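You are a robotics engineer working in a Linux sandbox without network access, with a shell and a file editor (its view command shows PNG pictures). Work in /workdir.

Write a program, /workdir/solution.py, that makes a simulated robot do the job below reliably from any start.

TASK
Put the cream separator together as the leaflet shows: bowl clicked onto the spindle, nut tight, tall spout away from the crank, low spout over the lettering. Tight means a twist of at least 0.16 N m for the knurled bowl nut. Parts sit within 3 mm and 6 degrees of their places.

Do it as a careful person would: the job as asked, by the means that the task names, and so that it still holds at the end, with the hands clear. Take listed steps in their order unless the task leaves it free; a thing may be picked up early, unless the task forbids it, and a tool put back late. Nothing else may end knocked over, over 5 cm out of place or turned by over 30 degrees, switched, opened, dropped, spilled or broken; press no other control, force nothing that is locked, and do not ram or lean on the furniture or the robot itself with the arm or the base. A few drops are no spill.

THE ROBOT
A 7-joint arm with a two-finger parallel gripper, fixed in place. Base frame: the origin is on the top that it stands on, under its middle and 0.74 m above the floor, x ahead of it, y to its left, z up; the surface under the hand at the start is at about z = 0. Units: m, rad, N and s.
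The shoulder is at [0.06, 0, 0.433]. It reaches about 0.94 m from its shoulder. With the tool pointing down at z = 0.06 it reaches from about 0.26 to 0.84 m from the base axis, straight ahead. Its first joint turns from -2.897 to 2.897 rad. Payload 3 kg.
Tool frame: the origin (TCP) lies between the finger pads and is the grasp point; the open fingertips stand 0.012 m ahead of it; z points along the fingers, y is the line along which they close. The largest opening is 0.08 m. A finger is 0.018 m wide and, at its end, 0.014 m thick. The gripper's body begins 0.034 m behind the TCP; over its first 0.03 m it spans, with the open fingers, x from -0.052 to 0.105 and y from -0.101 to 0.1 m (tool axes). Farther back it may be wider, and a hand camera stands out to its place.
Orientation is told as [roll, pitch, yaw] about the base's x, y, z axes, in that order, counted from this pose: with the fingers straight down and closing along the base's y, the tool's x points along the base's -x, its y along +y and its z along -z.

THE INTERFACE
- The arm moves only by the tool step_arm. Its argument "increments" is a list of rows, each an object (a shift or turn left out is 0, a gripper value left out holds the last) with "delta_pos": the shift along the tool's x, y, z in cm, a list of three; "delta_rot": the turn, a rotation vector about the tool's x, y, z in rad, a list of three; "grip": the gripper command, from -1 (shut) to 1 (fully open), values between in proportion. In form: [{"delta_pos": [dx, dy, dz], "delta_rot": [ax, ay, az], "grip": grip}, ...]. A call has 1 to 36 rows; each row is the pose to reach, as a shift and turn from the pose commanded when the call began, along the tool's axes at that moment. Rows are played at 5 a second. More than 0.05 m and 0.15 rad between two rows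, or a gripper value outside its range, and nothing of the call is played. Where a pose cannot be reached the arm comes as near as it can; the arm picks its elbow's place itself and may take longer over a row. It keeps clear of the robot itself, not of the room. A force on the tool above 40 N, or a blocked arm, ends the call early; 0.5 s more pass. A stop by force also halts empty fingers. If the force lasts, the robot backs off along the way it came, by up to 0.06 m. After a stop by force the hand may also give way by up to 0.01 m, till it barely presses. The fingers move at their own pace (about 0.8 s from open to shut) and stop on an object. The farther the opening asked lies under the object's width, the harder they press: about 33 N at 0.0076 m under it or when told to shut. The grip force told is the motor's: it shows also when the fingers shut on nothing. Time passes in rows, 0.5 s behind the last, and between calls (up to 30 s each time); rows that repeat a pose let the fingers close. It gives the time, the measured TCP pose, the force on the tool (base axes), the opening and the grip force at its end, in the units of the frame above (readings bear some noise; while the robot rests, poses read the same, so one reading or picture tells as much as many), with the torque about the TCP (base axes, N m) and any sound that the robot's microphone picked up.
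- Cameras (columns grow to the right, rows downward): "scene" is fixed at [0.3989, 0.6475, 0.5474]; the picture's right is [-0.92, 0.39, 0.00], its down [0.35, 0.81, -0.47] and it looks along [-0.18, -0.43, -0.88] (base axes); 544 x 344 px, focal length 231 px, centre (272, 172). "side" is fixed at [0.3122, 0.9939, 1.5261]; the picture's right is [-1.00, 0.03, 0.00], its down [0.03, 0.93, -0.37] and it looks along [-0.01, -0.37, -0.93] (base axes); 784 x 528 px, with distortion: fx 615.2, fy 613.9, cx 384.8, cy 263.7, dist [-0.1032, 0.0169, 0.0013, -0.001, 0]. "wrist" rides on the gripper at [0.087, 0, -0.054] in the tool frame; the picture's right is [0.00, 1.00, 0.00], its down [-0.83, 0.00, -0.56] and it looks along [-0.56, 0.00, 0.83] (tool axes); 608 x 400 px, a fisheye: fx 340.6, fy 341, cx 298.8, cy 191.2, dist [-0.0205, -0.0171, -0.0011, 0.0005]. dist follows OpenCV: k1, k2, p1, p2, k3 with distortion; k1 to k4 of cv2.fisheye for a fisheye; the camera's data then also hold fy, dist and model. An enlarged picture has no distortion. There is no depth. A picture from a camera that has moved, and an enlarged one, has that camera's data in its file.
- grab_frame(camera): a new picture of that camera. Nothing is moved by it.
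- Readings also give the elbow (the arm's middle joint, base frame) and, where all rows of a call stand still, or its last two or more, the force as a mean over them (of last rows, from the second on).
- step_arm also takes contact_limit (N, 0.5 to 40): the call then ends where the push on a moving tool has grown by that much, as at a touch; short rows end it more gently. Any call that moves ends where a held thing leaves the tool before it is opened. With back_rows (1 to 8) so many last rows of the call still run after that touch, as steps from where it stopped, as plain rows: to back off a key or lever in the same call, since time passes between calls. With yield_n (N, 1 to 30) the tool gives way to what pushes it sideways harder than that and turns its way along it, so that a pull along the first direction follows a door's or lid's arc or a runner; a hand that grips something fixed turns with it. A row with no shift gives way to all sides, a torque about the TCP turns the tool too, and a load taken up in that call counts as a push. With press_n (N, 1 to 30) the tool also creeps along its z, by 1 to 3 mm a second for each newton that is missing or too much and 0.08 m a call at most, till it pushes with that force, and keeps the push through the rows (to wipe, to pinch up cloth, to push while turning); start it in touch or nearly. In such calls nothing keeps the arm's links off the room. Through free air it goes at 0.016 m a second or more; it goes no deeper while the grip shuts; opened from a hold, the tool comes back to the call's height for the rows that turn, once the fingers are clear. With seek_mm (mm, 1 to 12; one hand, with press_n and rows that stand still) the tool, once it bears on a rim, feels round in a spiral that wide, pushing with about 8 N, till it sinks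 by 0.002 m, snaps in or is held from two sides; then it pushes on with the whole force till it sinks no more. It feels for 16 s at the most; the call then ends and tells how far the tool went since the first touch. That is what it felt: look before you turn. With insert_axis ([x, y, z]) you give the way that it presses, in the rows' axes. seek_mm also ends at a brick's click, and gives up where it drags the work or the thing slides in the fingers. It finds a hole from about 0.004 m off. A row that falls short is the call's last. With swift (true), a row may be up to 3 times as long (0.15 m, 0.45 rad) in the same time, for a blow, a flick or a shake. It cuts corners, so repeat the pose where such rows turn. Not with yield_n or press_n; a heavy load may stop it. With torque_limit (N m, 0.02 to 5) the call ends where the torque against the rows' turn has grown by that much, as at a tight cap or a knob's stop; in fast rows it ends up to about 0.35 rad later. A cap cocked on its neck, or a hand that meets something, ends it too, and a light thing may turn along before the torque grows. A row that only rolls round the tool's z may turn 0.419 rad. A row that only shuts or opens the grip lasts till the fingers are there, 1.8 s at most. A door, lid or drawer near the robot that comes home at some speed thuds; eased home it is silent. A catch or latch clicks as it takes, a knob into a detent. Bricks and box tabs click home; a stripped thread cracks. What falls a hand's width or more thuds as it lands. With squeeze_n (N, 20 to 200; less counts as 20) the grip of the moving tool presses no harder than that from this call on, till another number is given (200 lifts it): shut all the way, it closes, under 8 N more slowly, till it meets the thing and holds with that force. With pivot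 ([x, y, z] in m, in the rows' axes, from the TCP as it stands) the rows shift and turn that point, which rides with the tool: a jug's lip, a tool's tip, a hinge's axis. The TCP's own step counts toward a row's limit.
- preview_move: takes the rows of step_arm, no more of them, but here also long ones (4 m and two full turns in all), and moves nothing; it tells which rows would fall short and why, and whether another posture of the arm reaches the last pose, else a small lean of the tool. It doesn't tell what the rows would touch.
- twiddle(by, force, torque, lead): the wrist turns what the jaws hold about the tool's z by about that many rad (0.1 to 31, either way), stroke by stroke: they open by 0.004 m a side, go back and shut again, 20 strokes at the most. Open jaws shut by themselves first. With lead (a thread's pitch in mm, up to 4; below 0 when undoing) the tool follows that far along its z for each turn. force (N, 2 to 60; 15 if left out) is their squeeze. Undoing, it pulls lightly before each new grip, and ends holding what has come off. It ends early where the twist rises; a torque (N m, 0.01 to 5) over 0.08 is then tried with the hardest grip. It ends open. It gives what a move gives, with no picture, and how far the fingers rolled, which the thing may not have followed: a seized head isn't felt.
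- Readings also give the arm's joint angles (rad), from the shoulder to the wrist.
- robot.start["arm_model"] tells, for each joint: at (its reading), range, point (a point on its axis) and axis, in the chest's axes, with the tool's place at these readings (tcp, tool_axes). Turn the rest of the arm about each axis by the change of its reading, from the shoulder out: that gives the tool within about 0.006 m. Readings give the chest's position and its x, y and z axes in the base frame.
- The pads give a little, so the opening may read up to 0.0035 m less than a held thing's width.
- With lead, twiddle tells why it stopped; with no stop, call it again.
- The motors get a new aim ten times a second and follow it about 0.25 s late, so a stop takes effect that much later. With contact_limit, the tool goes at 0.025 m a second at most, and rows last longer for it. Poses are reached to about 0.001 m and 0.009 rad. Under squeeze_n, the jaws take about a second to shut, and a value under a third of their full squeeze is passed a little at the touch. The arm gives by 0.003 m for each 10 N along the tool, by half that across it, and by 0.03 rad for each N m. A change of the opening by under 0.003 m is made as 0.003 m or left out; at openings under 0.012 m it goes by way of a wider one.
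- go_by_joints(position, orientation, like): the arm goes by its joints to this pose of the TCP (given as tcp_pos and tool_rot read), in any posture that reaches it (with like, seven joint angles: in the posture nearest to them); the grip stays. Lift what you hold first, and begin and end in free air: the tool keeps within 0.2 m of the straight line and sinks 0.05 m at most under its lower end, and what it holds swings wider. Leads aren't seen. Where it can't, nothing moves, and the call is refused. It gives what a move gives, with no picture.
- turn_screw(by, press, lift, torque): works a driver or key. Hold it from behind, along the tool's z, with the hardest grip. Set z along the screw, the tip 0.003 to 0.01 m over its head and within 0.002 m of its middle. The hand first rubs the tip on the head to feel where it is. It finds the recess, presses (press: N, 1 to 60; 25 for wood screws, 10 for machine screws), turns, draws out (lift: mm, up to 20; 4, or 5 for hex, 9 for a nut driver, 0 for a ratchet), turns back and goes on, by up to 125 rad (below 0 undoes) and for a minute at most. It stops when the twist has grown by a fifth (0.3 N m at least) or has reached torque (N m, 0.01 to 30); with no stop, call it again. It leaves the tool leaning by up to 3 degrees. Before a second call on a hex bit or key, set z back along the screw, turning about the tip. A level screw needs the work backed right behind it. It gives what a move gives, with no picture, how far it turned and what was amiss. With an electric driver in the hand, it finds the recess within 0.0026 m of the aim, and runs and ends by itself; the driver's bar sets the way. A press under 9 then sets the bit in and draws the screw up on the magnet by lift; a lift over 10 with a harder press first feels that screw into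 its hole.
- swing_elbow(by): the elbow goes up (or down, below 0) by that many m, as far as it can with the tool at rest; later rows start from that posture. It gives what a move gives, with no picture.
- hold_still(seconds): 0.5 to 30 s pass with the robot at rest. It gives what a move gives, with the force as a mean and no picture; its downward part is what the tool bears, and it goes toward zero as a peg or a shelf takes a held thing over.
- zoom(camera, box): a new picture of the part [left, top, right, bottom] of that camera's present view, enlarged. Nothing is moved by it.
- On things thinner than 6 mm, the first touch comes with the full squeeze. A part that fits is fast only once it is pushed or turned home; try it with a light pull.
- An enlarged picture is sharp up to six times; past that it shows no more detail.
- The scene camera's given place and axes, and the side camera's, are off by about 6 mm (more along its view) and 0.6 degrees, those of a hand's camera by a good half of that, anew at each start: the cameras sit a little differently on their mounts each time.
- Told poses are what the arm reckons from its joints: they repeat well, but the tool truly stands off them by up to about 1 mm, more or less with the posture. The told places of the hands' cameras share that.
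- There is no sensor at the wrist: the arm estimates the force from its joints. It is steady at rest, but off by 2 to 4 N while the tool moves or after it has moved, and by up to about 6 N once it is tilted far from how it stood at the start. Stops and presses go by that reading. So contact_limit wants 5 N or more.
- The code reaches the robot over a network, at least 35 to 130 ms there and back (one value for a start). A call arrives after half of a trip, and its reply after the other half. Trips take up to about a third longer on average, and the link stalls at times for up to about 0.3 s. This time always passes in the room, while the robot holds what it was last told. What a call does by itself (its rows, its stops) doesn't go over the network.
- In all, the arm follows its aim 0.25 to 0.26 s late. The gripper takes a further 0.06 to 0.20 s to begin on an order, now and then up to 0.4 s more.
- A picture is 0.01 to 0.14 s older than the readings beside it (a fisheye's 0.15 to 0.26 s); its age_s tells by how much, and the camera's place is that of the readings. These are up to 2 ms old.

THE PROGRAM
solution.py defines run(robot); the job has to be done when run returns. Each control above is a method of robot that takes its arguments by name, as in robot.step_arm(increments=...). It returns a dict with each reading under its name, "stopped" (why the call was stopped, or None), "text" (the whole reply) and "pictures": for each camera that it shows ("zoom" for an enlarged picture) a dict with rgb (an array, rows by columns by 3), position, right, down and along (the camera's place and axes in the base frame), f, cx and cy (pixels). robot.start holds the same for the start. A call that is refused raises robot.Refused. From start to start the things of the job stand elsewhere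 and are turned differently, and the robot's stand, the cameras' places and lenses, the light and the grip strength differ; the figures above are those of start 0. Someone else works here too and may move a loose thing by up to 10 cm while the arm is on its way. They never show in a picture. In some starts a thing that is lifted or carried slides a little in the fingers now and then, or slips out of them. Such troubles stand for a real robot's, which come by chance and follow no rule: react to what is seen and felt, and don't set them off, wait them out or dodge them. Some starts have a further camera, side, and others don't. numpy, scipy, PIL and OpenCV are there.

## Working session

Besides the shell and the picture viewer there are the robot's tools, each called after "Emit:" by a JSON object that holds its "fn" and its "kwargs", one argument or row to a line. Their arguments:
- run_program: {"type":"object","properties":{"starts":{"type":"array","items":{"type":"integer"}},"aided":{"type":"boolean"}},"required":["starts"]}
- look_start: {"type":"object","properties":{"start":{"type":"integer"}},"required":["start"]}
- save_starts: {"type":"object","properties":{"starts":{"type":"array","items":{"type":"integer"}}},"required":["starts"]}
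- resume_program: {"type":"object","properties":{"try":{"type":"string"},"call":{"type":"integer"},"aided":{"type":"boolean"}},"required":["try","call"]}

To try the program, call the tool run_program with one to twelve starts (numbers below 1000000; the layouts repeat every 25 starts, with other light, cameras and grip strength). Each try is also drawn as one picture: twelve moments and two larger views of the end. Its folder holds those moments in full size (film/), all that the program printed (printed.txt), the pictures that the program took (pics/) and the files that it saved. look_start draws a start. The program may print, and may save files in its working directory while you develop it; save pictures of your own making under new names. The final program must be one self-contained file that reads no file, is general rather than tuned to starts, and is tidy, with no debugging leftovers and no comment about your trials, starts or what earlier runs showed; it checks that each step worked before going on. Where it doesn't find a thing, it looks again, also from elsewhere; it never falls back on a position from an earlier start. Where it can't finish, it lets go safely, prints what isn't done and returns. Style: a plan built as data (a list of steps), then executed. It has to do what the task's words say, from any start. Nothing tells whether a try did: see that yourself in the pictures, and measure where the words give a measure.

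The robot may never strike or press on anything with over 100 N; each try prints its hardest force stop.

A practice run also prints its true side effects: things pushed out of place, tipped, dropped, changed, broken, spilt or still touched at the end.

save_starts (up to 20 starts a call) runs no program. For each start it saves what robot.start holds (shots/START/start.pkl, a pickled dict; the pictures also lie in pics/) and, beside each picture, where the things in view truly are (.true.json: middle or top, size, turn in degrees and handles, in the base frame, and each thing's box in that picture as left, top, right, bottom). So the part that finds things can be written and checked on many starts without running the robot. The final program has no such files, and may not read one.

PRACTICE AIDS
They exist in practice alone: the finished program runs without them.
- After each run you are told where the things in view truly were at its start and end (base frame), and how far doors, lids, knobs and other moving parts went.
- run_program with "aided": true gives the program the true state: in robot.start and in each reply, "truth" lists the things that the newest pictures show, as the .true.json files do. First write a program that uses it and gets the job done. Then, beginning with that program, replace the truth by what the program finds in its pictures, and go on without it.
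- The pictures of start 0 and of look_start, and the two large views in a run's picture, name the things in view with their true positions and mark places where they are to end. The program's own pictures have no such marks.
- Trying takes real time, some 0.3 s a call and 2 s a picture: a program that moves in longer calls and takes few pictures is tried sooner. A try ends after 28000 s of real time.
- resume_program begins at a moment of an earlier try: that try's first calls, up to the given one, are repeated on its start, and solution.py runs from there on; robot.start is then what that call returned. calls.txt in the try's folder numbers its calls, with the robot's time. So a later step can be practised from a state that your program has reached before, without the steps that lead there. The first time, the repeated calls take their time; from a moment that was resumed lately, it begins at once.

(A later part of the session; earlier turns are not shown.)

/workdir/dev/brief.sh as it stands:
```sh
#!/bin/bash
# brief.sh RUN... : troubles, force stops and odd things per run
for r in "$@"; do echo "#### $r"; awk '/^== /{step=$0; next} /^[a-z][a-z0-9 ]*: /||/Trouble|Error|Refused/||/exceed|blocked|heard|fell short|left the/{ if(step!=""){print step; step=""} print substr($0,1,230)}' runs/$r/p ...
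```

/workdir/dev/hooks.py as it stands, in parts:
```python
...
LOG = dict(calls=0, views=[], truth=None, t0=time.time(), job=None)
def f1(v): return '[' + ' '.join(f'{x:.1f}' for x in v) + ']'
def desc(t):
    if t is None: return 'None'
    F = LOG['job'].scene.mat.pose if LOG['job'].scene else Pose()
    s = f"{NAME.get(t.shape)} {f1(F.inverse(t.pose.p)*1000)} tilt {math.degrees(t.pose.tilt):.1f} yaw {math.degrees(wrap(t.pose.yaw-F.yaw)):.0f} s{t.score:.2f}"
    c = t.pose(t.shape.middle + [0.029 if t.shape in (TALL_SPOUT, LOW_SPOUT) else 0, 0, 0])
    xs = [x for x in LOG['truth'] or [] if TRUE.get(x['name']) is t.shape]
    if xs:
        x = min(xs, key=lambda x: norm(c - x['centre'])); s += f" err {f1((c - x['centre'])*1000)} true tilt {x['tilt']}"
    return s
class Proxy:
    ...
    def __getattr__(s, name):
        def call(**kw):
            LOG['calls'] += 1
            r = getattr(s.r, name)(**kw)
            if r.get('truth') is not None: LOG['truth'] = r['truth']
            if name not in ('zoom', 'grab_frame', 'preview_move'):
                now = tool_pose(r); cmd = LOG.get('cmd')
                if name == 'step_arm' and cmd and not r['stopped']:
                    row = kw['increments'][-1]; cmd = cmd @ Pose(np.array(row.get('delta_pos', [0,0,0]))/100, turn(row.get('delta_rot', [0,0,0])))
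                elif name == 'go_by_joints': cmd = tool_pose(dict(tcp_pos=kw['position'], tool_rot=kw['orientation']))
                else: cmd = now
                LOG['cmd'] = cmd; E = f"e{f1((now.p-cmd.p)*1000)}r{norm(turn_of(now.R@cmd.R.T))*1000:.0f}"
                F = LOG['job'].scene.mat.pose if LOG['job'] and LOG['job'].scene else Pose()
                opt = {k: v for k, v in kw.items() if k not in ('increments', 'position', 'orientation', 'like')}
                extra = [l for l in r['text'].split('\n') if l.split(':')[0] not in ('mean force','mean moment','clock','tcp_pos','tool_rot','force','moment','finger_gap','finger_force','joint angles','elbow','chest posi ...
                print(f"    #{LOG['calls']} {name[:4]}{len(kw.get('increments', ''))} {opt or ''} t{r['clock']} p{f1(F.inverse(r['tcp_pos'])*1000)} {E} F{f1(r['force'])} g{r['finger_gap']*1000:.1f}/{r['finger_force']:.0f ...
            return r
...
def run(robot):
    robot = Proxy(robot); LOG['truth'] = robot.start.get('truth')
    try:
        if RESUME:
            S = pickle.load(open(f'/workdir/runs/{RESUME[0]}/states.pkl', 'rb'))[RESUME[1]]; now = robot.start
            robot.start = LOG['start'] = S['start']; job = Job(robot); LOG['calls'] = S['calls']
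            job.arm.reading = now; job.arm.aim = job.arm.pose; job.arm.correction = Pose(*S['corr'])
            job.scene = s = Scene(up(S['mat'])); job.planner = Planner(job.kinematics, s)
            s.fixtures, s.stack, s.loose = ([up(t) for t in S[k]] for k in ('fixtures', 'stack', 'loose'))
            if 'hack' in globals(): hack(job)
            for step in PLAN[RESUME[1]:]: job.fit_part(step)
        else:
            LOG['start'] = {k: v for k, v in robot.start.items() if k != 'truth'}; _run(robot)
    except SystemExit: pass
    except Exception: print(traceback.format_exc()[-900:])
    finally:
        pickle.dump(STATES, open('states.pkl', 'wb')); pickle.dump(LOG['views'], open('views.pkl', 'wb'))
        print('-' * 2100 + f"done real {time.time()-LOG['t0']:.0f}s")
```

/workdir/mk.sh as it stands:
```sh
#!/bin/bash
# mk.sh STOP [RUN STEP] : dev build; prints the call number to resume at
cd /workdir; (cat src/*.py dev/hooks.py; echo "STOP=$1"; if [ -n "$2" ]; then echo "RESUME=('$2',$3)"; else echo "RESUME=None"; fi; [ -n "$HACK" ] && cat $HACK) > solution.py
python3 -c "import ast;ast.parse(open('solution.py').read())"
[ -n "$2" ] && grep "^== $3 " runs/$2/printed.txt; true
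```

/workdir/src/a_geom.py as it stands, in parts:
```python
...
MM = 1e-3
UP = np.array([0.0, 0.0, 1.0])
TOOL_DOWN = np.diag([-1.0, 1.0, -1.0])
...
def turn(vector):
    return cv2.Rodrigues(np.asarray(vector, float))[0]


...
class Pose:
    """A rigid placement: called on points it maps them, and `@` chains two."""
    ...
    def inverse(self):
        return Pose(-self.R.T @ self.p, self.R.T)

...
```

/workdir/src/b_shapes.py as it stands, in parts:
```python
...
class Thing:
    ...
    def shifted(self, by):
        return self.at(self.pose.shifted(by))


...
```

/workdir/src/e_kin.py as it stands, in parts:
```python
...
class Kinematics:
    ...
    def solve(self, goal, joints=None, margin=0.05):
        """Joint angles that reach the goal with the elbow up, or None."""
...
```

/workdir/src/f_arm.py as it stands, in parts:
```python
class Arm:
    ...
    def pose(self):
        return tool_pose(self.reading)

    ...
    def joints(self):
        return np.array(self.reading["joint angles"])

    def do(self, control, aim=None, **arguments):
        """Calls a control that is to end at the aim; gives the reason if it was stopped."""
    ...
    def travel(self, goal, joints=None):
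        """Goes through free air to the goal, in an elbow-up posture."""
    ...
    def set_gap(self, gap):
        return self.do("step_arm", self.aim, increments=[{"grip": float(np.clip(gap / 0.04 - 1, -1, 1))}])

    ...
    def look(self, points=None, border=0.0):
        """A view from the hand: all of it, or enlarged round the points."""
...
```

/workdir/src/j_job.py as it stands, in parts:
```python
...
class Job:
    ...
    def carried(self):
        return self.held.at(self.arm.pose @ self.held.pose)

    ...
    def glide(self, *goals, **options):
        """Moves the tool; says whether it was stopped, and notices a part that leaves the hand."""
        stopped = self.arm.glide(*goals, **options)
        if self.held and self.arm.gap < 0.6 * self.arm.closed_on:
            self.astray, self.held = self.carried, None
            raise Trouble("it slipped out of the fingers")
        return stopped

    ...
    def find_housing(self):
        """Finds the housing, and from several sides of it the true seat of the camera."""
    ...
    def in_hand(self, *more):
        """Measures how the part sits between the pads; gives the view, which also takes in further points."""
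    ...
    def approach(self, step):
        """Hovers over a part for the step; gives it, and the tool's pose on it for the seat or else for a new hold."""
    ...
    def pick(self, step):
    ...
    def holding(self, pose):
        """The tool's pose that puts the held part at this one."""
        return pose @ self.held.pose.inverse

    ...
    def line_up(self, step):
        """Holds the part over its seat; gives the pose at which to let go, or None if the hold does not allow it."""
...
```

View /workdir/tmp/m.jpg

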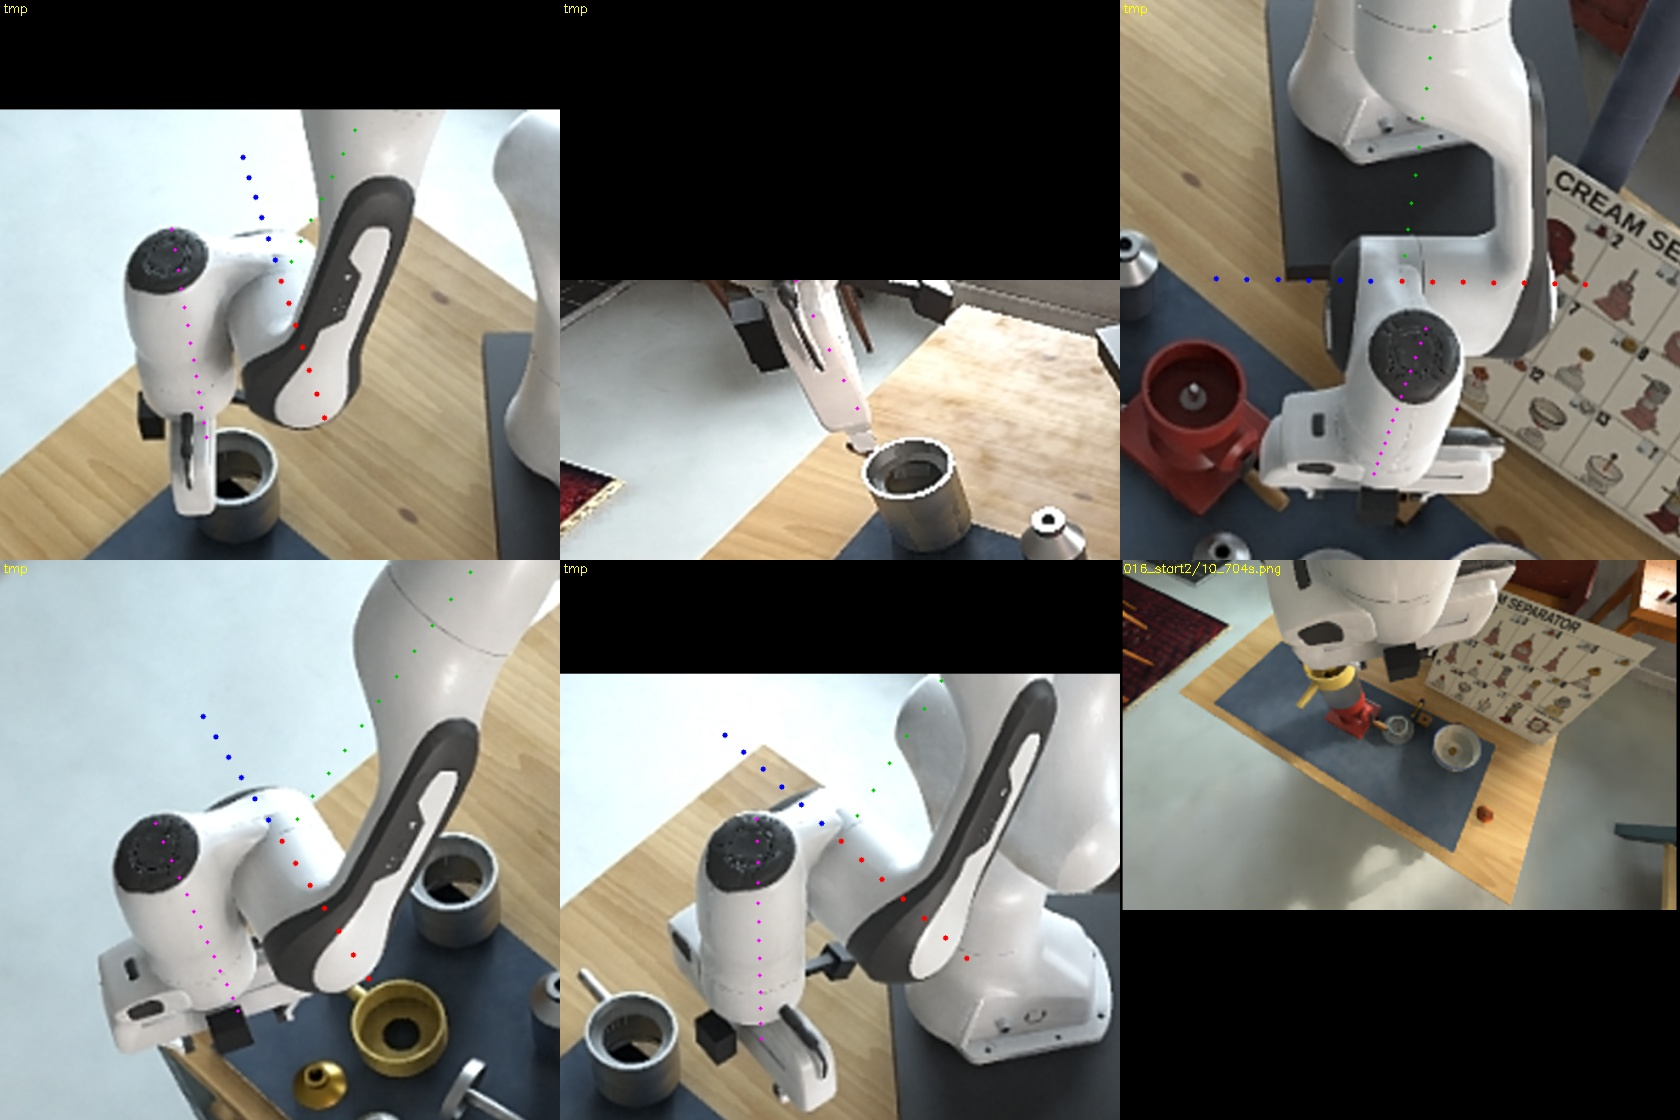

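```bash
cd /workdir
f() { awk -v a="^== $2 " -v b="^== $(($2+1)) " '$0~a{p=1} $0~b{p=0} p' runs/$1/printed.txt | sed "s/{'contact_limit': /L/; s/ t[0-9.]* / /; s/(the readings.*//; s/true tilt//; s/stopped in row//" | cut -c1-135; }; f 016_start5 1 | sed -n '8,42p'; grep -h -B3 "passed its limit" runs/016_start[45]/printed.txt | sed "s/(the readings.*//" | cut -c1-170
```

```text
    #54 step1 L6} p[-462.5 -40.6 22.5] e[-0.6 0.4 0.8]r4 F[-0.5 -0.4 -1.0] g41.9/0 
    #55 step1  p[-462.9 -40.6 23.6] e[-0.4 0.1 1.9]r2 F[0.3 -0.5 1.1] g25.0/36 
    #56 step3  p[-462.9 -39.8 62.9] e[-0.9 -0.5 1.2]r2 F[-0.3 -0.2 -1.9] g25.0/36 
  in_hand@57: DISTRIBUTOR [-455.9 -39.8 36.4] tilt 13.5 yaw -176 s0.87 err [0.0 -0.2 2.2]  13 moved [-0.7 0.6 -1.2]
    #58 step18  p[-38.4 -26.6 261.9] e[-0.5 -0.3 1.1]r3 F[-0.7 -0.5 -1.6] g25.0/36 
    #59 step3  p[-2.1 0.6 269.1] e[-0.7 0.0 0.5]r4 F[0.3 -0.6 -2.2] g25.0/36 
  in_hand@60: DISTRIBUTOR [-1.4 1.0 241.7] tilt 0.2 yaw -147 s0.85 err [-1.0 -0.7 1.8]  0 moved [-0.2 -0.1 -0.0]
  line_up@60: BOWL [-0.8 0.7 96.9] tilt 0.2 yaw -33 s0.80 err [-0.3 -1.2 2.0]  0 moved [-0.7 0.6 0.1]
  base [-0.7 0.5 0.0] 0.8
    #61 step1  p[-2.2 -0.0 254.7] e[-0.4 0.5 0.7]r7 F[-0.6 0.4 -2.2] g25.0/36 
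    #62 step2 L6} p[-1.7 0.3 232.7] e[0.0 0.0 0.0]r0 F[-1.6 -0.4 -1.0] g25.0/36  1: touch
    #63 step1 L6} p[-1.7 0.6 223.4] e[0.0 0.0 0.0]r0 F[-1.4 1.3 -0.8] g25.0/36  1: touch
    #64 step1 L6} p[-1.5 0.4 222.7] e[0.0 0.0 0.0]r0 F[-0.7 0.2 -0.6] g25.0/36  1: touch
  in_hand@65: DISTRIBUTOR [0.1 -0.2 195.5] tilt 3.6 yaw -150 s0.82 err [-1.1 0.5 1.5]  4 moved [0.0 0.6 0.1]
    #66 step1  p[-3.3 1.0 254.6] e[0.5 -1.3 -0.2]r2 F[0.1 -0.4 -1.1] g25.0/36 
distributor: it does not go down
    #67 step6  p[-3.0 0.2 270.0] e[1.1 -1.1 0.1]r3 F[-0.8 0.4 -1.7] g25.0/37 
  in_hand@68: DISTRIBUTOR [-1.7 0.1 243.0] tilt 2.7 yaw -146 s0.83 err [-1.1 0.2 2.0]  3 moved [-0.3 0.6 0.2]
  line_up@68: BOWL [-0.6 0.5 97.7] tilt 0.1 yaw -33 s0.80 err [-0.3 -0.7 2.8]  0 moved [-0.7 1.0 0.9]
  base [-0.7 1.2 0.0] 0.8
    #69 step1  p[-1.6 -0.3 255.2] e[0.8 -0.2 0.7]r4 F[-0.4 -0.6 -1.0] g25.0/36 
    #70 step2 L6} p[-2.1 0.9 226.3] e[0.0 0.0 0.0]r0 F[-0.8 -0.7 -2.0] g23.7/36  2: touch
    #71 step1 L6} p[-1.7 0.6 218.4] e[0.0 0.0 0.0]r0 F[-0.9 0.2 -1.2] g23.4/36  1: touch
    #72 step1 L6} p[-1.4 0.4 213.3] e[0.0 0.0 0.0]r0 F[-1.1 -1.0 -1.4] g23.4/36  1: touch
    #73 step1 L6} p[-1.4 0.4 213.7] e[0.0 0.0 0.0]r0 F[-0.7 0.2 -1.1] g23.4/36  1: touch
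  in_hand@74: DISTRIBUTOR [0.5 -0.2 186.8] tilt 2.6 yaw -152 s0.83 err [-1.3 0.0 1.8]  3 moved [0.1 1.5 0.1]
    #75 step2  p[-3.3 0.7 254.1] e[0.8 -0.3 -0.4]r4 F[-0.7 0.0 -2.1] g23.4/36 
distributor: it does not go down
    #76 step5  p[-3.2 0.3 269.6] e[1.4 -0.1 -0.0]r4 F[-1.3 -0.5 -1.0] g23.4/36 
  in_hand@77: DISTRIBUTOR [-2.6 0.4 242.5] tilt 0.2 yaw -150 s0.83 err [-0.7 -0.1 1.6]  0 moved [-0.1 -0.2 -0.1]
  line_up@77: BOWL [-0.4 0.1 97.1] tilt 0.1 yaw -33 s0.80 err [-0.1 -0.5 2.2]  0 moved [-0.5 1.3 0.4]
  base [-0.5 1.3 0.0] 0.8
    #78 step1  p[-2.8 0.7 254.2] e[1.2 -0.3 -0.5]r4 F[-1.3 0.3 -0.7] g23.4/36 
    #79 step2 L6} p[-1.9 1.3 234.3] e[0.0 0.0 0.0]r0 F[-0.8 0.0 -2.0] g23.4/36  1: touch
    #80 step2 L6} p[-2.1 1.5 234.3] e[0.0 0.0 0.0]r0 F[0.0 -0.5 -0.9] g23.4/36  1: touch
  inspect@83: DISC [97.1 130.5 0.9] tilt 0.1 yaw 157 s0.88 err [-0.3 -0.1 -1.6] true tilt 0 moved [0.7 1.7 0.3]
    #84 step2  t202.8 p[98.7 131.1 51.4] e[-1.0 0.7 -0.5]r5 F[0.8 1.1 -0.7] g41.9/0 
    #85 step1 {'contact_limit': 6} t204.3 p[98.9 131.2 29.3] e[-1.2 0.8 -0.6]r5 F[0.3 1.6 1.4] g41.9/0 
    #86 step1  t205.4 p[100.1 130.9 32.2] e[0.0 0.0 0.0]r0 F[1.1 0.5 -2.4] g24.8/41 stopped in row 1: the force on the tool passed its limit at 40 N 
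--
  line_up@249: BOWL [0.0 0.9 97.6] tilt 0.2 yaw -180 s0.26 err [-0.0 -0.4 -0.9] true tilt 0 moved [0.1 0.4 0.6]
  base [0.2 0.3 0.0] 0.26
    #250 step1  t445.1 p[0.1 2.8 243.5] e[-0.2 0.4 -0.6]r4 F[1.3 1.5 1.7] g30.7/41 
    #251 step1 {'contact_limit': 6} t446.2 p[-0.8 1.8 240.1] e[0.0 0.0 0.0]r0 F[0.5 2.5 -0.4] g30.7/41 stopped in row 1: the force on the tool passed its limit at 40 N 
--
== 13 float chamber after call 398 real 2208s
  grasp (0.0s): cost 0.6 lean 0 tool tilt 0
    #399 step1  t809.6 p[12.4 -46.7 290.8] e[-0.1 -0.1 0.1]r2 F[-0.4 -0.7 -1.1] g73.6/0 
    #400 step15  t813.2 p[209.2 3.1 129.4] e[0.0 0.0 0.0]r0 F[-0.6 -1.1 -0.4] g73.6/0 stopped in row 15: the force on the tool passed its limit at 40 N 
```

```bash
cd /workdir && f() { awk -v a="^== $2 " -v b="^== $(($2+1)) " '$0~a{p=1} $0~b{p=0} p' runs/$1/printed.txt | sed "s/{'contact_limit': /L/; s/ t[0-9.]* / /; s/(the readings.*//; s/true tilt//; s/stopped in row//" | cut -c1-135; }; f 016_start5 13 | head -14; f 016_start4 1 | sed -n '11,34p'; f 016_start4 9 | sed -n '6,32p';  f 016_start4 10 | tail -16
```

```text
== 13 float chamber after call 398 real 2208s
  grasp (0.0s): cost 0.6 lean 0 tool tilt 0
    #399 step1  p[12.4 -46.7 290.8] e[-0.1 -0.1 0.1]r2 F[-0.4 -0.7 -1.1] g73.6/0 
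    #400 step15  p[209.2 3.1 129.4] e[0.0 0.0 0.0]r0 F[-0.6 -1.1 -0.4] g73.6/0  15: the force on the tool passed its limit at 40 N 
    #401 step9  p[209.6 4.4 489.5] e[-1.2 -0.7 0.6]r4 F[-0.6 -0.1 0.1] g73.6/0 
    #402 go_b0  p[208.2 1.5 489.1] e[0.3 0.3 0.2]r6 F[-1.2 -0.1 -1.1] g73.6/0 
    #403 step11  p[208.3 2.0 84.9] e[0.1 0.2 -0.1]r3 F[0.7 -0.1 -0.8] g73.6/0 
  inspect@404: CHAMBER [207.8 1.2 1.8] tilt 0.2 yaw -159 s0.86 err [-0.4 0.7 2.5]  0 moved [0.9 0.2 1.0]
    #405 step2  p[208.0 1.6 55.8] e[-0.4 0.2 -0.0]r5 F[-1.3 -0.1 -0.2] g73.6/0 
    #406 step1 L6} p[207.3 1.0 33.2] e[0.3 0.0 -0.6]r5 F[-0.4 -1.7 -0.6] g73.6/0 
    #407 step1  p[207.4 1.4 34.2] e[-0.0 -0.2 0.4]r5 F[-0.9 -2.1 -1.0] g57.0/36 
    #408 step3  p[207.0 1.6 73.6] e[0.1 -0.6 -0.2]r4 F[-1.7 -1.2 -2.2] g57.0/36 
  in_hand@409: CHAMBER [207.0 2.3 40.4] tilt 0.1 yaw -162 s0.80 err [-0.7 -0.6 2.1]  0 moved [-0.5 -0.5 -1.2]
    #410 step16  p[-0.7 -1.8 293.1] e[0.5 -0.2 -0.1]r2 F[-0.5 -1.1 -2.2] g57.0/36 
  in_hand@64: DISTRIBUTOR [-428.2 -176.0 38.4] tilt 0.3 yaw 53 s0.85 err [0.2 -0.7 -2.1]  0 moved [-0.6 -0.6 -2.0]
    #65 step18  p[-53.9 -66.2 260.5] e[0.6 -0.5 -0.0]r6 F[-0.2 0.5 -1.1] g25.1/40 
    #66 step5  p[-0.3 1.7 271.0] e[0.3 -1.1 0.2]r6 F[1.4 1.6 -0.3] g25.1/40 
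  in_hand@67: DISTRIBUTOR [-0.6 1.4 243.1] tilt 0.4 yaw 90 s0.84 err [1.0 -0.7 -2.4]  0 moved [-0.1 0.2 0.1]
  line_up@67: BOWL [0.3 0.7 97.4] tilt 0.1 yaw 180 s0.81 err [0.2 -0.5 -1.1]  0 moved [0.4 0.3 0.4]
  base [0.4 0.2 0.0] 0.81
    #68 step1  p[0.4 1.0 255.4] e[0.8 -1.2 -0.1]r3 F[0.7 1.3 -1.0] g25.1/40 
    #69 step2 L6} p[0.9 1.0 233.8] e[0.0 0.0 0.0]r0 F[1.3 0.5 -1.4] g25.1/40  1: touch
    #70 step1 L6} p[0.9 1.2 233.8] e[0.0 0.0 0.0]r0 F[1.6 1.4 -1.8] g25.1/40  1: touch
  in_hand@71: DISTRIBUTOR [0.5 0.7 206.1] tilt 1.3 yaw 93 s0.84 err [0.2 -0.4 -1.4]  1 moved [-0.0 -0.1 0.2]
    #72 step1  p[1.0 1.9 254.3] e[-0.4 0.5 -0.9]r8 F[1.4 2.3 -1.8] g25.1/40 
distributor: it does not go down
    #73 step5  p[1.0 1.5 269.5] e[-0.4 0.5 -1.1]r8 F[0.5 2.0 -0.3] g25.1/40 
  in_hand@74: DISTRIBUTOR [0.5 1.3 242.1] tilt 0.3 yaw 91 s0.84 err [0.9 -0.0 -1.4]  0 moved [0.2 0.2 0.2]
  line_up@74: BOWL [1.1 0.3 97.5] tilt 0.2 yaw -180 s0.83 err [1.1 -0.1 -1.0]  0 moved [1.2 0.7 0.5]
  base [1.3 0.7 0.0] 0.83
    #75 step1  p[0.5 0.8 254.9] e[-0.1 0.0 -0.8]r7 F[1.1 3.2 0.2] g25.1/40 
    #76 step2 L6} p[1.7 1.2 194.3] e[0.6 1.0 -0.2]r8 F[3.7 1.5 -1.5] g25.1/40 
    #77 step1  p[0.8 1.7 193.5] e[-0.4 0.7 -1.0]r6 F[0.7 1.0 -1.0] g32.0/0 
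    #78 step3  p[0.3 2.0 248.9] e[-0.9 0.6 -0.6]r4 F[1.5 1.5 -0.6] g32.0/0 
    #79 step1  p[0.4 1.9 248.8] e[-0.8 0.6 -0.7]r4 F[1.5 1.4 -0.5] g70.0/0 
  seat DISTRIBUTOR [0.8 0.6 102.3] tilt 0.2 yaw 93 s0.83 err [0.7 -0.2 -2.2]  0 off [-0.4 -0.8 -0.0]
    #218 step2  p[-133.5 92.9 135.0] e[-0.6 -0.5 -0.0]r3 F[0.1 1.8 1.8] g47.5/0 
    #219 step1 L6} p[-133.6 92.9 113.4] e[-0.6 -0.7 0.3]r2 F[0.7 0.8 0.6] g47.5/0 
    #220 step1  p[-133.6 93.1 113.0] e[-0.7 -0.6 -0.1]r2 F[0.6 1.0 1.3] g29.4/41 
    #221 step3  p[-133.2 93.2 153.3] e[-0.5 -0.3 0.2]r2 F[0.7 1.4 -2.8] g29.4/41 
  in_hand@222: HOOD [-133.6 93.5 41.1] tilt 0.2 yaw 108 s0.81 err [0.8 0.1 -1.5]  0 moved [-0.5 -0.1 0.7]
    #223 step12  p[0.6 0.5 354.1] e[-0.3 -0.8 -0.6]r1 F[0.4 1.8 -0.9] g29.4/41 
  in_hand@224: HOOD [-0.3 0.5 242.3] tilt 0.1 yaw 119 s0.80 err [0.0 -1.0 -1.3]  0 moved [-0.1 -0.0 0.4]
  line_up@224: BOWL [-0.1 0.8 97.3] tilt 0.4 yaw 180 s0.50 err [-0.4 -0.4 -1.2]  0 moved [-0.2 0.4 0.4]
  base [-0.4 0.5 0.0] 0.5
    #225 step1  p[0.7 1.5 339.5] e[-0.8 -0.2 -0.1]r3 F[-0.1 1.7 -1.8] g29.4/41 
    #226 step4 L6} p[0.4 0.8 223.2] e[0.0 0.0 0.0]r0 F[1.6 2.9 -2.0] g29.4/42  4: touch
    #227 step1 L6} p[0.3 1.2 223.1] e[0.0 0.0 0.0]r0 F[2.0 2.3 -2.2] g29.4/41  1: touch
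  in_hand@228: HOOD [-1.5 1.6 111.0] tilt 0.6 yaw 118 s0.83 err [0.9 -1.0 -1.5]  1 moved [-0.5 -0.3 -0.2]
    #229 step3  p[1.0 0.9 339.8] e[0.4 -0.1 0.2]r4 F[-0.5 1.5 -2.1] g29.4/41 
hood: it does not go down
    #230 step6  p[0.8 0.8 354.3] e[0.6 -0.3 -0.2]r4 F[-0.7 1.7 -2.6] g29.4/41 
  in_hand@231: HOOD [0.5 0.7 242.2] tilt 0.3 yaw 120 s0.78 err [0.2 -0.6 -1.4]  0 moved [-0.0 -0.0 -0.0]
  line_up@231: BOWL [-0.1 0.9 97.7] tilt 0.3 yaw -180 s0.50 err [-0.3 -0.4 -0.8]  0 moved [-0.2 0.4 0.7]
  base [-0.3 0.4 0.0] 0.5
    #232 step1  p[1.8 1.0 339.2] e[1.0 0.3 -0.4]r6 F[0.5 2.3 -0.3] g29.4/41 
    #233 step4 L6} p[1.6 0.8 215.2] e[0.0 0.0 0.0]r0 F[0.9 1.1 0.3] g29.4/41  4: touch
    #234 step1  p[0.8 1.5 215.2] e[-1.0 0.0 0.0]r0 F[1.2 0.6 -0.6] g38.3/0 
    #235 step3  p[0.6 1.7 270.7] e[-1.3 0.0 0.5]r3 F[0.7 0.3 0.4] g38.3/0 
    #236 step1  p[0.7 1.7 270.5] e[-1.3 0.1 0.3]r3 F[0.9 0.4 0.4] g70.3/0 
  seat HOOD [1.0 0.8 103.3] tilt 0.1 yaw 119 s0.85 err [0.6 -1.0 -1.3]  0 off [-0.6 -0.7 1.0]
    #245 step3  p[253.8 120.8 57.1] e[-0.5 -0.7 -1.1]r3 F[1.4 2.0 -0.9] g30.7/42 
  in_hand@246: NUT [255.2 120.3 40.4] tilt 0.1 yaw -10 s0.78 moved [1.3 0.6 0.3]
    #247 step18  p[-0.4 3.1 260.4] e[-1.0 -0.3 0.1]r5 F[1.7 2.0 -1.4] g30.7/42 
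    #248 step1  p[-0.2 2.9 260.0] e[-1.0 0.1 0.3]r5 F[1.4 2.4 -1.0] g30.7/41 
  in_hand@249: NUT [0.5 1.1 243.4] tilt 0.4 yaw -60 s0.75 moved [0.6 -0.1 0.2]
  line_up@249: BOWL [0.0 0.9 97.6] tilt 0.2 yaw -180 s0.26 err [-0.0 -0.4 -0.9]  0 moved [0.1 0.4 0.6]
  base [0.2 0.3 0.0] 0.26
    #250 step1  p[0.1 2.8 243.5] e[-0.2 0.4 -0.6]r4 F[1.3 1.5 1.7] g30.7/41 
    #251 step1 L6} p[-0.8 1.8 240.1] e[0.0 0.0 0.0]r0 F[0.5 2.5 -0.4] g30.7/41  1: the force on the tool passed its limit at 40 N 
    #252 twid0 {'by': 25, 'force': 20, 'torque': 0.25, 'lead': 2} p[-0.0 1.5 233.1] e[0.0 0.0 0.0]r0 F[0.7 3.0 1.1] g47.9/0 fingers rol
    #253 twid0 {'by': 25, 'force': 20, 'torque': 0.25, 'lead': 2} p[0.3 1.3 227.7] e[0.0 0.0 0.0]r0 F[0.1 0.9 1.6] g47.9/0 fingers roll
    #254 twid0 {'by': 25, 'force': 20, 'torque': 0.25, 'lead': 2} p[0.1 1.5 224.5] e[0.0 0.0 0.0]r0 F[0.6 1.3 -0.5] g47.2/0 fingers rol
    #255 step1  p[0.1 1.5 224.5] e[0.0 0.0 0.0]r2 F[0.8 1.3 -0.5] g37.0/0 
    #256 step3  p[0.1 1.6 279.8] e[-0.1 0.1 0.3]r1 F[0.0 1.3 -0.5] g37.0/0 
    #257 step1  p[0.2 1.7 279.6] e[-0.1 0.2 0.1]r2 F[-0.2 1.4 -0.5] g70.0/0 
  seat NUT [0.1 0.9 210.9] tilt 1.1 yaw -20 s0.78 off [0.2 -0.0 0.7]
```

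```bash
cd /workdir && python3 - <<'E'
p='/workdir/dev/hooks.py'; s=open(p).read()
s=s.replace('''print(f"    #{LOG['calls']} {name[:4]}''','''if not LOG.get('quiet'): print(f"    #{LOG['calls']} {name[:4]}''')
s=s.replace('''{E} F{f1''','''{E} j{'%.2f,%.2f'%(r['joint angles'][2],r['joint angles'][4])} F{f1''')
s=s.replace("print('-' * 2100 +","print('-' * 2000 +")
open(p,'w').write(s)
E
cat > tmp/hack.py <<'E'
def hack(job):
    step = PLAN[1]; arm = job.arm; job.pick(step); goal = job.line_up(step); F = job.scene.mat.pose
    LOG['quiet'] = True
    at = lambda z, d: Pose([*(goal.p[:2] + (F.R @ [d[0], d[1], 0])[:2] * MM), F.p[2] + z * MM], goal.R)
    def say(tag):
        r = arm.reading; print('X', tag, 'foot', f1(F.inverse(job.carried.pose.p) * 1000), 'F', f1(r['force']), 't', r['clock'], (r['stopped'] or '')[:60], [l for l in r['text'].split('\n') if 'touch' in l or 'sank' in l or 'seek' in l][:1] if 'seek' in tag else '')
    def back():
        job.glide(arm.aim.shifted(UP * (F.p[2] + 0.228 - job.carried.pose.p[2])), pace=0.01); job.in_hand()
    for d in ((1.5, 0), (-1.5, 0), (0, 1.8), (0, -1.8)):
        job.glide(job.holding(at(228, d))); job.glide(job.holding(at(213, d)))
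        for L in (6, 12, 20):
            st = job.glide(job.holding(at(185, d)), contact_limit=L, pace=0.003); say(f'{d} L{L}')
            if not st: break
        back()
    for d in ((1.8, 0), (0, -1.8), (-1.8, 0)):
        job.glide(job.holding(at(228, d))); job.glide(job.holding(at(211, d)))
        arm.do('step_arm', increments=[{}] * 4, press_n=8, seek_mm=3); say(f'{d} seek')
        back()
    for d in ((1.8, 0), (0, -1.8), (-1.8, 0)):
        job.glide(job.holding(at(228, d))); job.glide(job.holding(at(213, d)))
        job.glide(job.holding(at(170, d)), yield_n=3, contact_limit=15, pace=0.003); say(f'{d} yield')
        back()
    raise SystemExit
E
HACK=tmp/hack.py ./mk.sh 99 016_start4 1
```

```text
== 1 distributor after call 55 real 238s
```

Emit:
{"fn": "resume_program", "kwargs": {
  "try": "016_start4",
  "call": 55,
  "aided": true
}}

```text
start 4: the program ran to its end; ended at 251 s after 66 calls; force stops 1, the hardest at 40 N; side effects: cs spreader is still touched; picture: runs/018_start4/film.png
truly, at the start (base frame, m): copper distributor middle [0.22, -0.643, 0.022], turned -106.0 degrees; skimming disc middle [0.343, -0.501, 0.022], turned -44.0 degrees; skimming disc middle [0.41, -0.417, 0.022], turned 45.0 degrees; skimming disc middle [0.518, -0.376, 0.022], turned -50.0 degrees; skimming disc middle [0.577, -0.256, 0.022], turned 62.0 degrees; skimming disc middle [0.377, -0.056, 0.022], turned 13.0 degrees; skimming disc middle [0.664, -0.21, 0.022], turned -177.0 degrees; brass top disc middle [0.283, -0.544, 0.023], turned 45.0 degrees; bowl hood middle [0.238, -0.244, 0.064], turned 145.0 degrees; tall milk spout middle [0.102, -0.391, 0.054], turned -145.0 degrees; low cream spout middle [0.208, -0.476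, 0.031], turned -135.0 degrees; float chamber middle [0.535, -0.083, 0.03], turned 127.0 degrees; copper float middle [0.83, -0.047, 0.023], turned -50.0 degrees; milk tank middle [0.677, 0.04, 0.044], turned 76.0 degrees; tank stopper middle [0.484, -0.004, 0.05], turned 45.0 degrees; bowl bottom middle [0.311, -0.361, 0.073], turned 45.0 degrees
truly, at the end (base frame, m): copper distributor middle [0.398, -0.216, 0.25], turned -53.0 degrees; skimming disc middle [0.343, -0.501, 0.022], turned -44.0 degrees; skimming disc middle [0.41, -0.417, 0.022], turned 45.0 degrees; skimming disc middle [0.517, -0.376, 0.022], turned -50.0 degrees; skimming disc middle [0.577, -0.256, 0.022], turned 62.0 degrees; skimming disc middle [0.377, -0.056, 0.022], turned 13.0 degrees; skimming disc middle [0.664, -0.21, 0.022], turned -176.0 degrees; brass top disc middle [0.283, -0.545, 0.023], turned 45.0 degrees; bowl hood middle [0.238, -0.244, 0.064], turned 145.0 degrees; tall milk spout middle [0.102, -0.392, 0.054], turned -145.0 degrees; low cream spout middle [0.208, -0.476, 0.031], turned -135.0 degrees; float chamber middle [0.535, -0.083, 0.03], turned 127.0 degrees; copper float middle [0.83, -0.047, 0.023], turned -50.0 degrees; milk tank middle [0.677, 0.04, 0.044], turned 76.0 degrees; tank stopper middle [0.484, -0.004, 0.05], turned 45.0 degrees; bowl bottom middle [0.399, -0.216, 0.169], turned 75.0 degrees
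n_hand@111: DISTRIBUTOR [2.0 0.2 227.9] tilt 1.0 yaw 91 s0.84 err [0.0 -0.6 -1.6] true tilt 1 moved [0.1 0.1 0.2]
X (0, -1.8) yield foot [0.7 0.9 170.3] F [1.1 2.9 -0.6] t 242.1  
  in_hand@116: DISTRIBUTOR [-0.2 1.8 227.8] tilt 0.4 yaw 86 s0.83 err [0.2 -1.0 -1.7] true tilt 0 moved [-0.2 -0.2 0.0]
X (-1.8, 0) yield foot [0.4 0.7 169.9] F [0.9 1.5 -0.3] t 249.3  
  in_hand@121: DISTRIBUTOR [0.1 1.2 228.0] tilt 0.8 yaw 91 s0.85 err [0.7 -0.1 -2.4] true tilt 1 moved [-0.1 0.4 -0.3]
-------------------------------------------------------------------------------------------------------------------------------------------------------------------------------------------------------------------------------------------------------------------------------------------------------------------------------------------------------------------------------------------------------------------------------------------------------------------------------------------------------------------------------------------------------------------------------------------------------------------------------------------------------------------------------------------------------------------------------------------------------------------------------------------------------------------------------------------------------------------------------------------------------------------------------------------------------------------------------------------------------------------------------------------------------------------------------------------------------------------------------------------------------------------------------------------------------------------------------------------------------------------------------------------------------------------------------------------------------------------------------------------------------------------------------------------------------------------------------------------------------------------------------------------------------------------------------------------------------------------------------------------------------------------------------------------------------------------------------------------------------------------------------------------------------------------------------------------------------------------------------------------------------------------------------------------------------------------------------------------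-------------------------------------------------------------------------------------done real 611s
```

```bash
cd /workdir && grep -E '^X|in_hand' runs/018_start4/printed.txt | tail -36 | sed 's/DISTRIBUTOR//; s/ yaw.*//; s/stopped in row//' | cut -c1-260
```

```text
  in_hand@64:  [-428.3 -176.7 40.7] tilt 0.2
  in_hand@67:  [-0.7 2.0 242.6] tilt 0.3
X (1.5, 0) L6 foot [1.6 0.6 185.0] F [1.8 1.2 -0.7] t 172.6  
  in_hand@72:  [1.1 1.4 228.6] tilt 0.3
X (-1.5, 0) L6 foot [-0.3 1.1 198.5] F [1.2 2.3 1.9] t 178.1  7: the force on the tool changed by as much a 
X (-1.5, 0) L12 foot [-0.2 1.1 198.3] F [1.3 2.0 2.1] t 179.3  3: the force on the tool changed by as much a 
X (-1.5, 0) L20 foot [0.6 0.5 189.1] F [6.5 10.2 9.3] t 180.8  
  in_hand@79:  [-1.2 0.5 224.2] tilt 4.2
X (0, 1.8) L6 foot [0.9 1.2 192.6] F [5.0 1.5 -2.0] t 186.9  10: the force on the tool changed by as much  
X (0, 1.8) L12 foot [0.9 1.2 187.4] F [8.5 -0.3 0.6] t 188.0  
  in_hand@85:  [0.6 3.4 225.1] tilt 2.7
X (0, -1.8) L6 foot [-0.1 0.0 207.0] F [1.3 1.1 -2.5] t 192.9  4: the force on the tool changed by as much a 
X (0, -1.8) L12 foot [0.9 0.4 184.9] F [0.3 4.7 0.1] t 195.1  
  in_hand@91:  [-0.5 -0.4 227.5] tilt 0.2
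X (1.8, 0) seek foot [0.1 1.5 163.2] F [1.1 2.5 -1.2] t 206.0  4: the force on the tool passed its limit at  ['the tool went since the first touch: [0.0001, 0.0, -0.0059]']
  in_hand@96:  [0.2 1.4 227.0] tilt 0.9
X (0, -1.8) seek foot [1.2 1.0 162.4] F [0.8 0.2 -0.6] t 216.4  4: it sank and bears again, or is held from t ['the tool went since the first touch: [-0.0004, 0.0012, -0.0436]']
  in_hand@101:  [1.5 0.7 228.1] tilt 1.2
X (-1.8, 0) seek foot [0.6 0.7 162.4] F [1.1 1.0 0.8] t 227.5  4: it sank and bears again, or is held from t ['the tool went since the first touch: [0.0004, 0.0011, -0.0442]']
  in_hand@106:  [0.7 0.8 228.5] tilt 1.5
X (1.8, 0) yield foot [1.2 1.1 170.1] F [1.1 0.8 -1.3] t 234.9  
  in_hand@111:  [2.0 0.2 227.9] tilt 1.0
X (0, -1.8) yield foot [0.7 0.9 170.3] F [1.1 2.9 -0.6] t 242.1  
  in_hand@116:  [-0.2 1.8 227.8] tilt 0.4
X (-1.8, 0) yield foot [0.4 0.7 169.9] F [0.9 1.5 -0.3] t 249.3  
  in_hand@121:  [0.1 1.2 228.0] tilt 0.8
```

```bash
cd /workdir
cat > tmp/hack.py <<'E'
def hack(job):
    arm = job.arm; step = PLAN[13]; out = []
    def rec():
        pics = {}
        for c in ('side', 'scene'):
            try: pics[c] = arm.robot.grab_frame(camera=c)['pictures'][c]
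            except Exception: pass
        out.append((arm.joints, pics)); print('J', arm.joints, job.kinematics.solve(arm.pose))
    rec()
    part, hold = job.approach(step); rec()
    pickle.dump(out, open('arm.pkl', 'wb'))
    raise SystemExit
E
HACK=tmp/hack.py ./mk.sh 99 016_start2 13
```

```text
== 13 float chamber after call 256 real 1706s
```

Emit:
{"fn": "resume_program", "kwargs": {
  "try": "016_start2",
  "call": 256,
  "aided": true
}}

```text
start 2: the program ran to its end; ended at 640 s after 7 calls; force stops 1, the hardest at 40 N; side effects: none; picture: runs/019_start2/film.png
truly, at the start (base frame, m): copper distributor middle [0.706, 0.071, 0.012], turned 165.0 degrees; skimming disc middle [0.551, 0.276, 0.022], turned 135.0 degrees; skimming disc middle [0.524, 0.371, 0.022], turned 41.0 degrees; skimming disc middle [0.433, 0.429, 0.022], turned -16.0 degrees; skimming disc middle [0.344, 0.465, 0.022], turned -52.0 degrees; skimming disc middle [0.297, 0.53, 0.022], turned 135.0 degrees; skimming disc middle [0.233, 0.594, 0.022], turned 135.0 degrees; brass top disc middle [0.615, 0.212, 0.023], turned 135.0 degrees; bowl hood middle [0.362, 0.129, 0.064], turned -83.0 degrees; tall milk spout middle [0.423, -0.029, 0.048], turned -91.0 degrees; low cream spout middle [0.547, 0.138, 0.031], turned -45.0 degrees; float chamber middle [0.162, 0.421, 0.03], turned -168.0 degrees; copper float middle [0.001, 0.717, 0.013], turned 166.0 degrees; milk tank middle [0.027, 0.534, 0.044], turned 41.0 degrees; tank stopper middle [0.078, 0.361, 0.016], turned -46.0 degrees; bowl bottom middle [0.431, 0.24, 0.073], turned 135.0 degrees
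truly, at the end (base frame, m): bowl hood middle [0.286, 0.329, 0.166], turned -68.0 degrees; tall milk spout middle [0.307, 0.308, 0.172], turned -45.0 degrees; low cream spout middle [0.306, 0.349, 0.229], turned 46.0 degrees; float chamber middle [0.162, 0.421, 0.03], turned -168.0 degrees; copper float middle [0.001, 0.717, 0.013], turned 166.0 degrees; milk tank middle [0.027, 0.534, 0.044], turned 41.0 degrees; tank stopper middle [0.077, 0.361, 0.016], turned -48.0 degrees; knurled bowl nut middle [0.286, 0.329, 0.228], turned 127.0 degrees; separator crank middle [0.219, 0.396, 0.04], turned to 0.0 degrees (shut 0.0, open 360.0); separator stand middle [0.286, 0.329, 0.073], turned 135.0 degrees; blue draining board middle [0.311, 0.354, 0.015], turned 135.0 degrees; separator leaflet middle [-0.186, 0.366, 0.133], turned 131.0 degrees
truly, parts that move: separator crank turns from 0 (shut) to 360 (open) degrees: 0 at the start, 0 to 0 on the way, 0 at the end
  0.008  0.67  -1.648]
  grasp (0.6s): cost 0.9 lean 0 tool tilt 0
    #259 step1  t633.6 p[12.4 -45.7 290.6] e[0.0 0.0 0.0]r0 j0.94,0.20 F[0.2 -0.2 -0.6] g74.4/0 
    #260 step18  t638.7 p[154.4 23.5 84.4] e[-1.0 0.4 0.2]r4 j0.43,-0.99 F[-0.3 -0.5 -0.1] g74.4/0 
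  inspect@261: CHAMBER [153.1 22.2 -0.2] tilt 0.4 yaw 58 s0.85 err [-0.8 0.1 -0.7] true tilt 0 moved [1.0 0.5 -0.2]
J [ 0.728  0.569  0.431  2.463 -0.99   0.272 -1.049] [ 1.289  0.487  0.027  2.546 -0.114  0.107 -1.693]
--------------------------------------------------------------------------------------------------------------------------------------------------------------------------------------------------------------------------------------------------------------------------------------------------------------------------------------------------------------------------------------------------------------------------------------------------------------------------------------------------------------------------------------------------------------------------------------------------------------------------------------------------------------------------------------------------------------------------------------------------------------------------------------------------------------------------------------------------------------------------------------------------------------------------------------------------------------------------------------------------------------------------------------------------------------------------------------------------------------------------------------------------------------------------------------------------------------------------------------------------------------------------------------------------------------------------------------------------------------------------------------------------------------------------------------------------------------------------------------------------------------------------------------------------------------------------------------------------------------------------------------------------------------------------------------------------------------------------------------------------------------------------------------------------------------------------------------------------------------------------------------------------------------------------------------------------------------------------------------------------------------------------------------------------------------------------------done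 real 1337s
```

```bash
cd /workdir
cat > tmp/hack.py <<'E'
def run(robot):
    robot = Proxy(robot); LOG['truth'] = robot.start.get('truth'); LOG['quiet'] = True
    job = Job(robot); arm = job.arm; K = job.kinematics
    job.find_housing(); H = job.scene.mat.pose
    for gap in (0.08, 0.03):
        arm.set_gap(gap); arm.look(arm.pose(np.array([[0.01, s * (gap / 2 + 0.02), z] for s in (-1, 1) for z in (-0.02, 0.015)])), 0.005)
    pickle.dump(LOG['views'], open('views.pkl', 'wb')); pickle.dump(((H.p, H.R), (arm.correction.p, arm.correction.R), (arm.mount.p, arm.mount.R)), open('cal.pkl', 'wb'))
    def J(tag): print('J', tag, arm.joints, 't', arm.reading['clock'], 'e', f1((arm.pose.p - arm.aim.p) * 1000))
    if abs(H.p[0] - 0.285) < 0.01 and abs(H.p[1] - 0.329) < 0.01 and robot.start['tcp_pos'][0] < 9:
        for x, yaw in ((0.153, 2.95), (0.3, 1.0)):
            top = Pose(H([0, 0, 0.33]), turn(UP * 0.9) @ TOOL_DOWN); arm.travel(top); J('top')
            g = Pose(H([x, 0.02, 0.33]), turn(UP * yaw) @ TOOL_DOWN); print('  plan', K.solve(g), K.solve(g.shifted(-UP * 0.13)))
            arm.glide(g); J('across by rows')
            arm.do('swing_elbow', arm.aim, by=0.2); J('swing')
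            arm.glide(g.shifted(-UP * 0.13)); J('down')
            arm.do('swing_elbow', arm.aim, by=0.2); J('swing')
            arm.glide(g.shifted(-UP * 0.15), pace=0.002); J('down slowly')
            arm.glide(g); arm.travel(top); arm.travel(g); J('across by joints')
            arm.glide(g.shifted(-UP * 0.13)); J('down')
            arm.glide(g.shifted(-UP * 0.15), pace=0.002); J('down slowly')
            arm.glide(g); J('up')
    print('-' * 2000)
E
HACK=tmp/hack.py ./mk.sh 99
```

```text
(no output)
```

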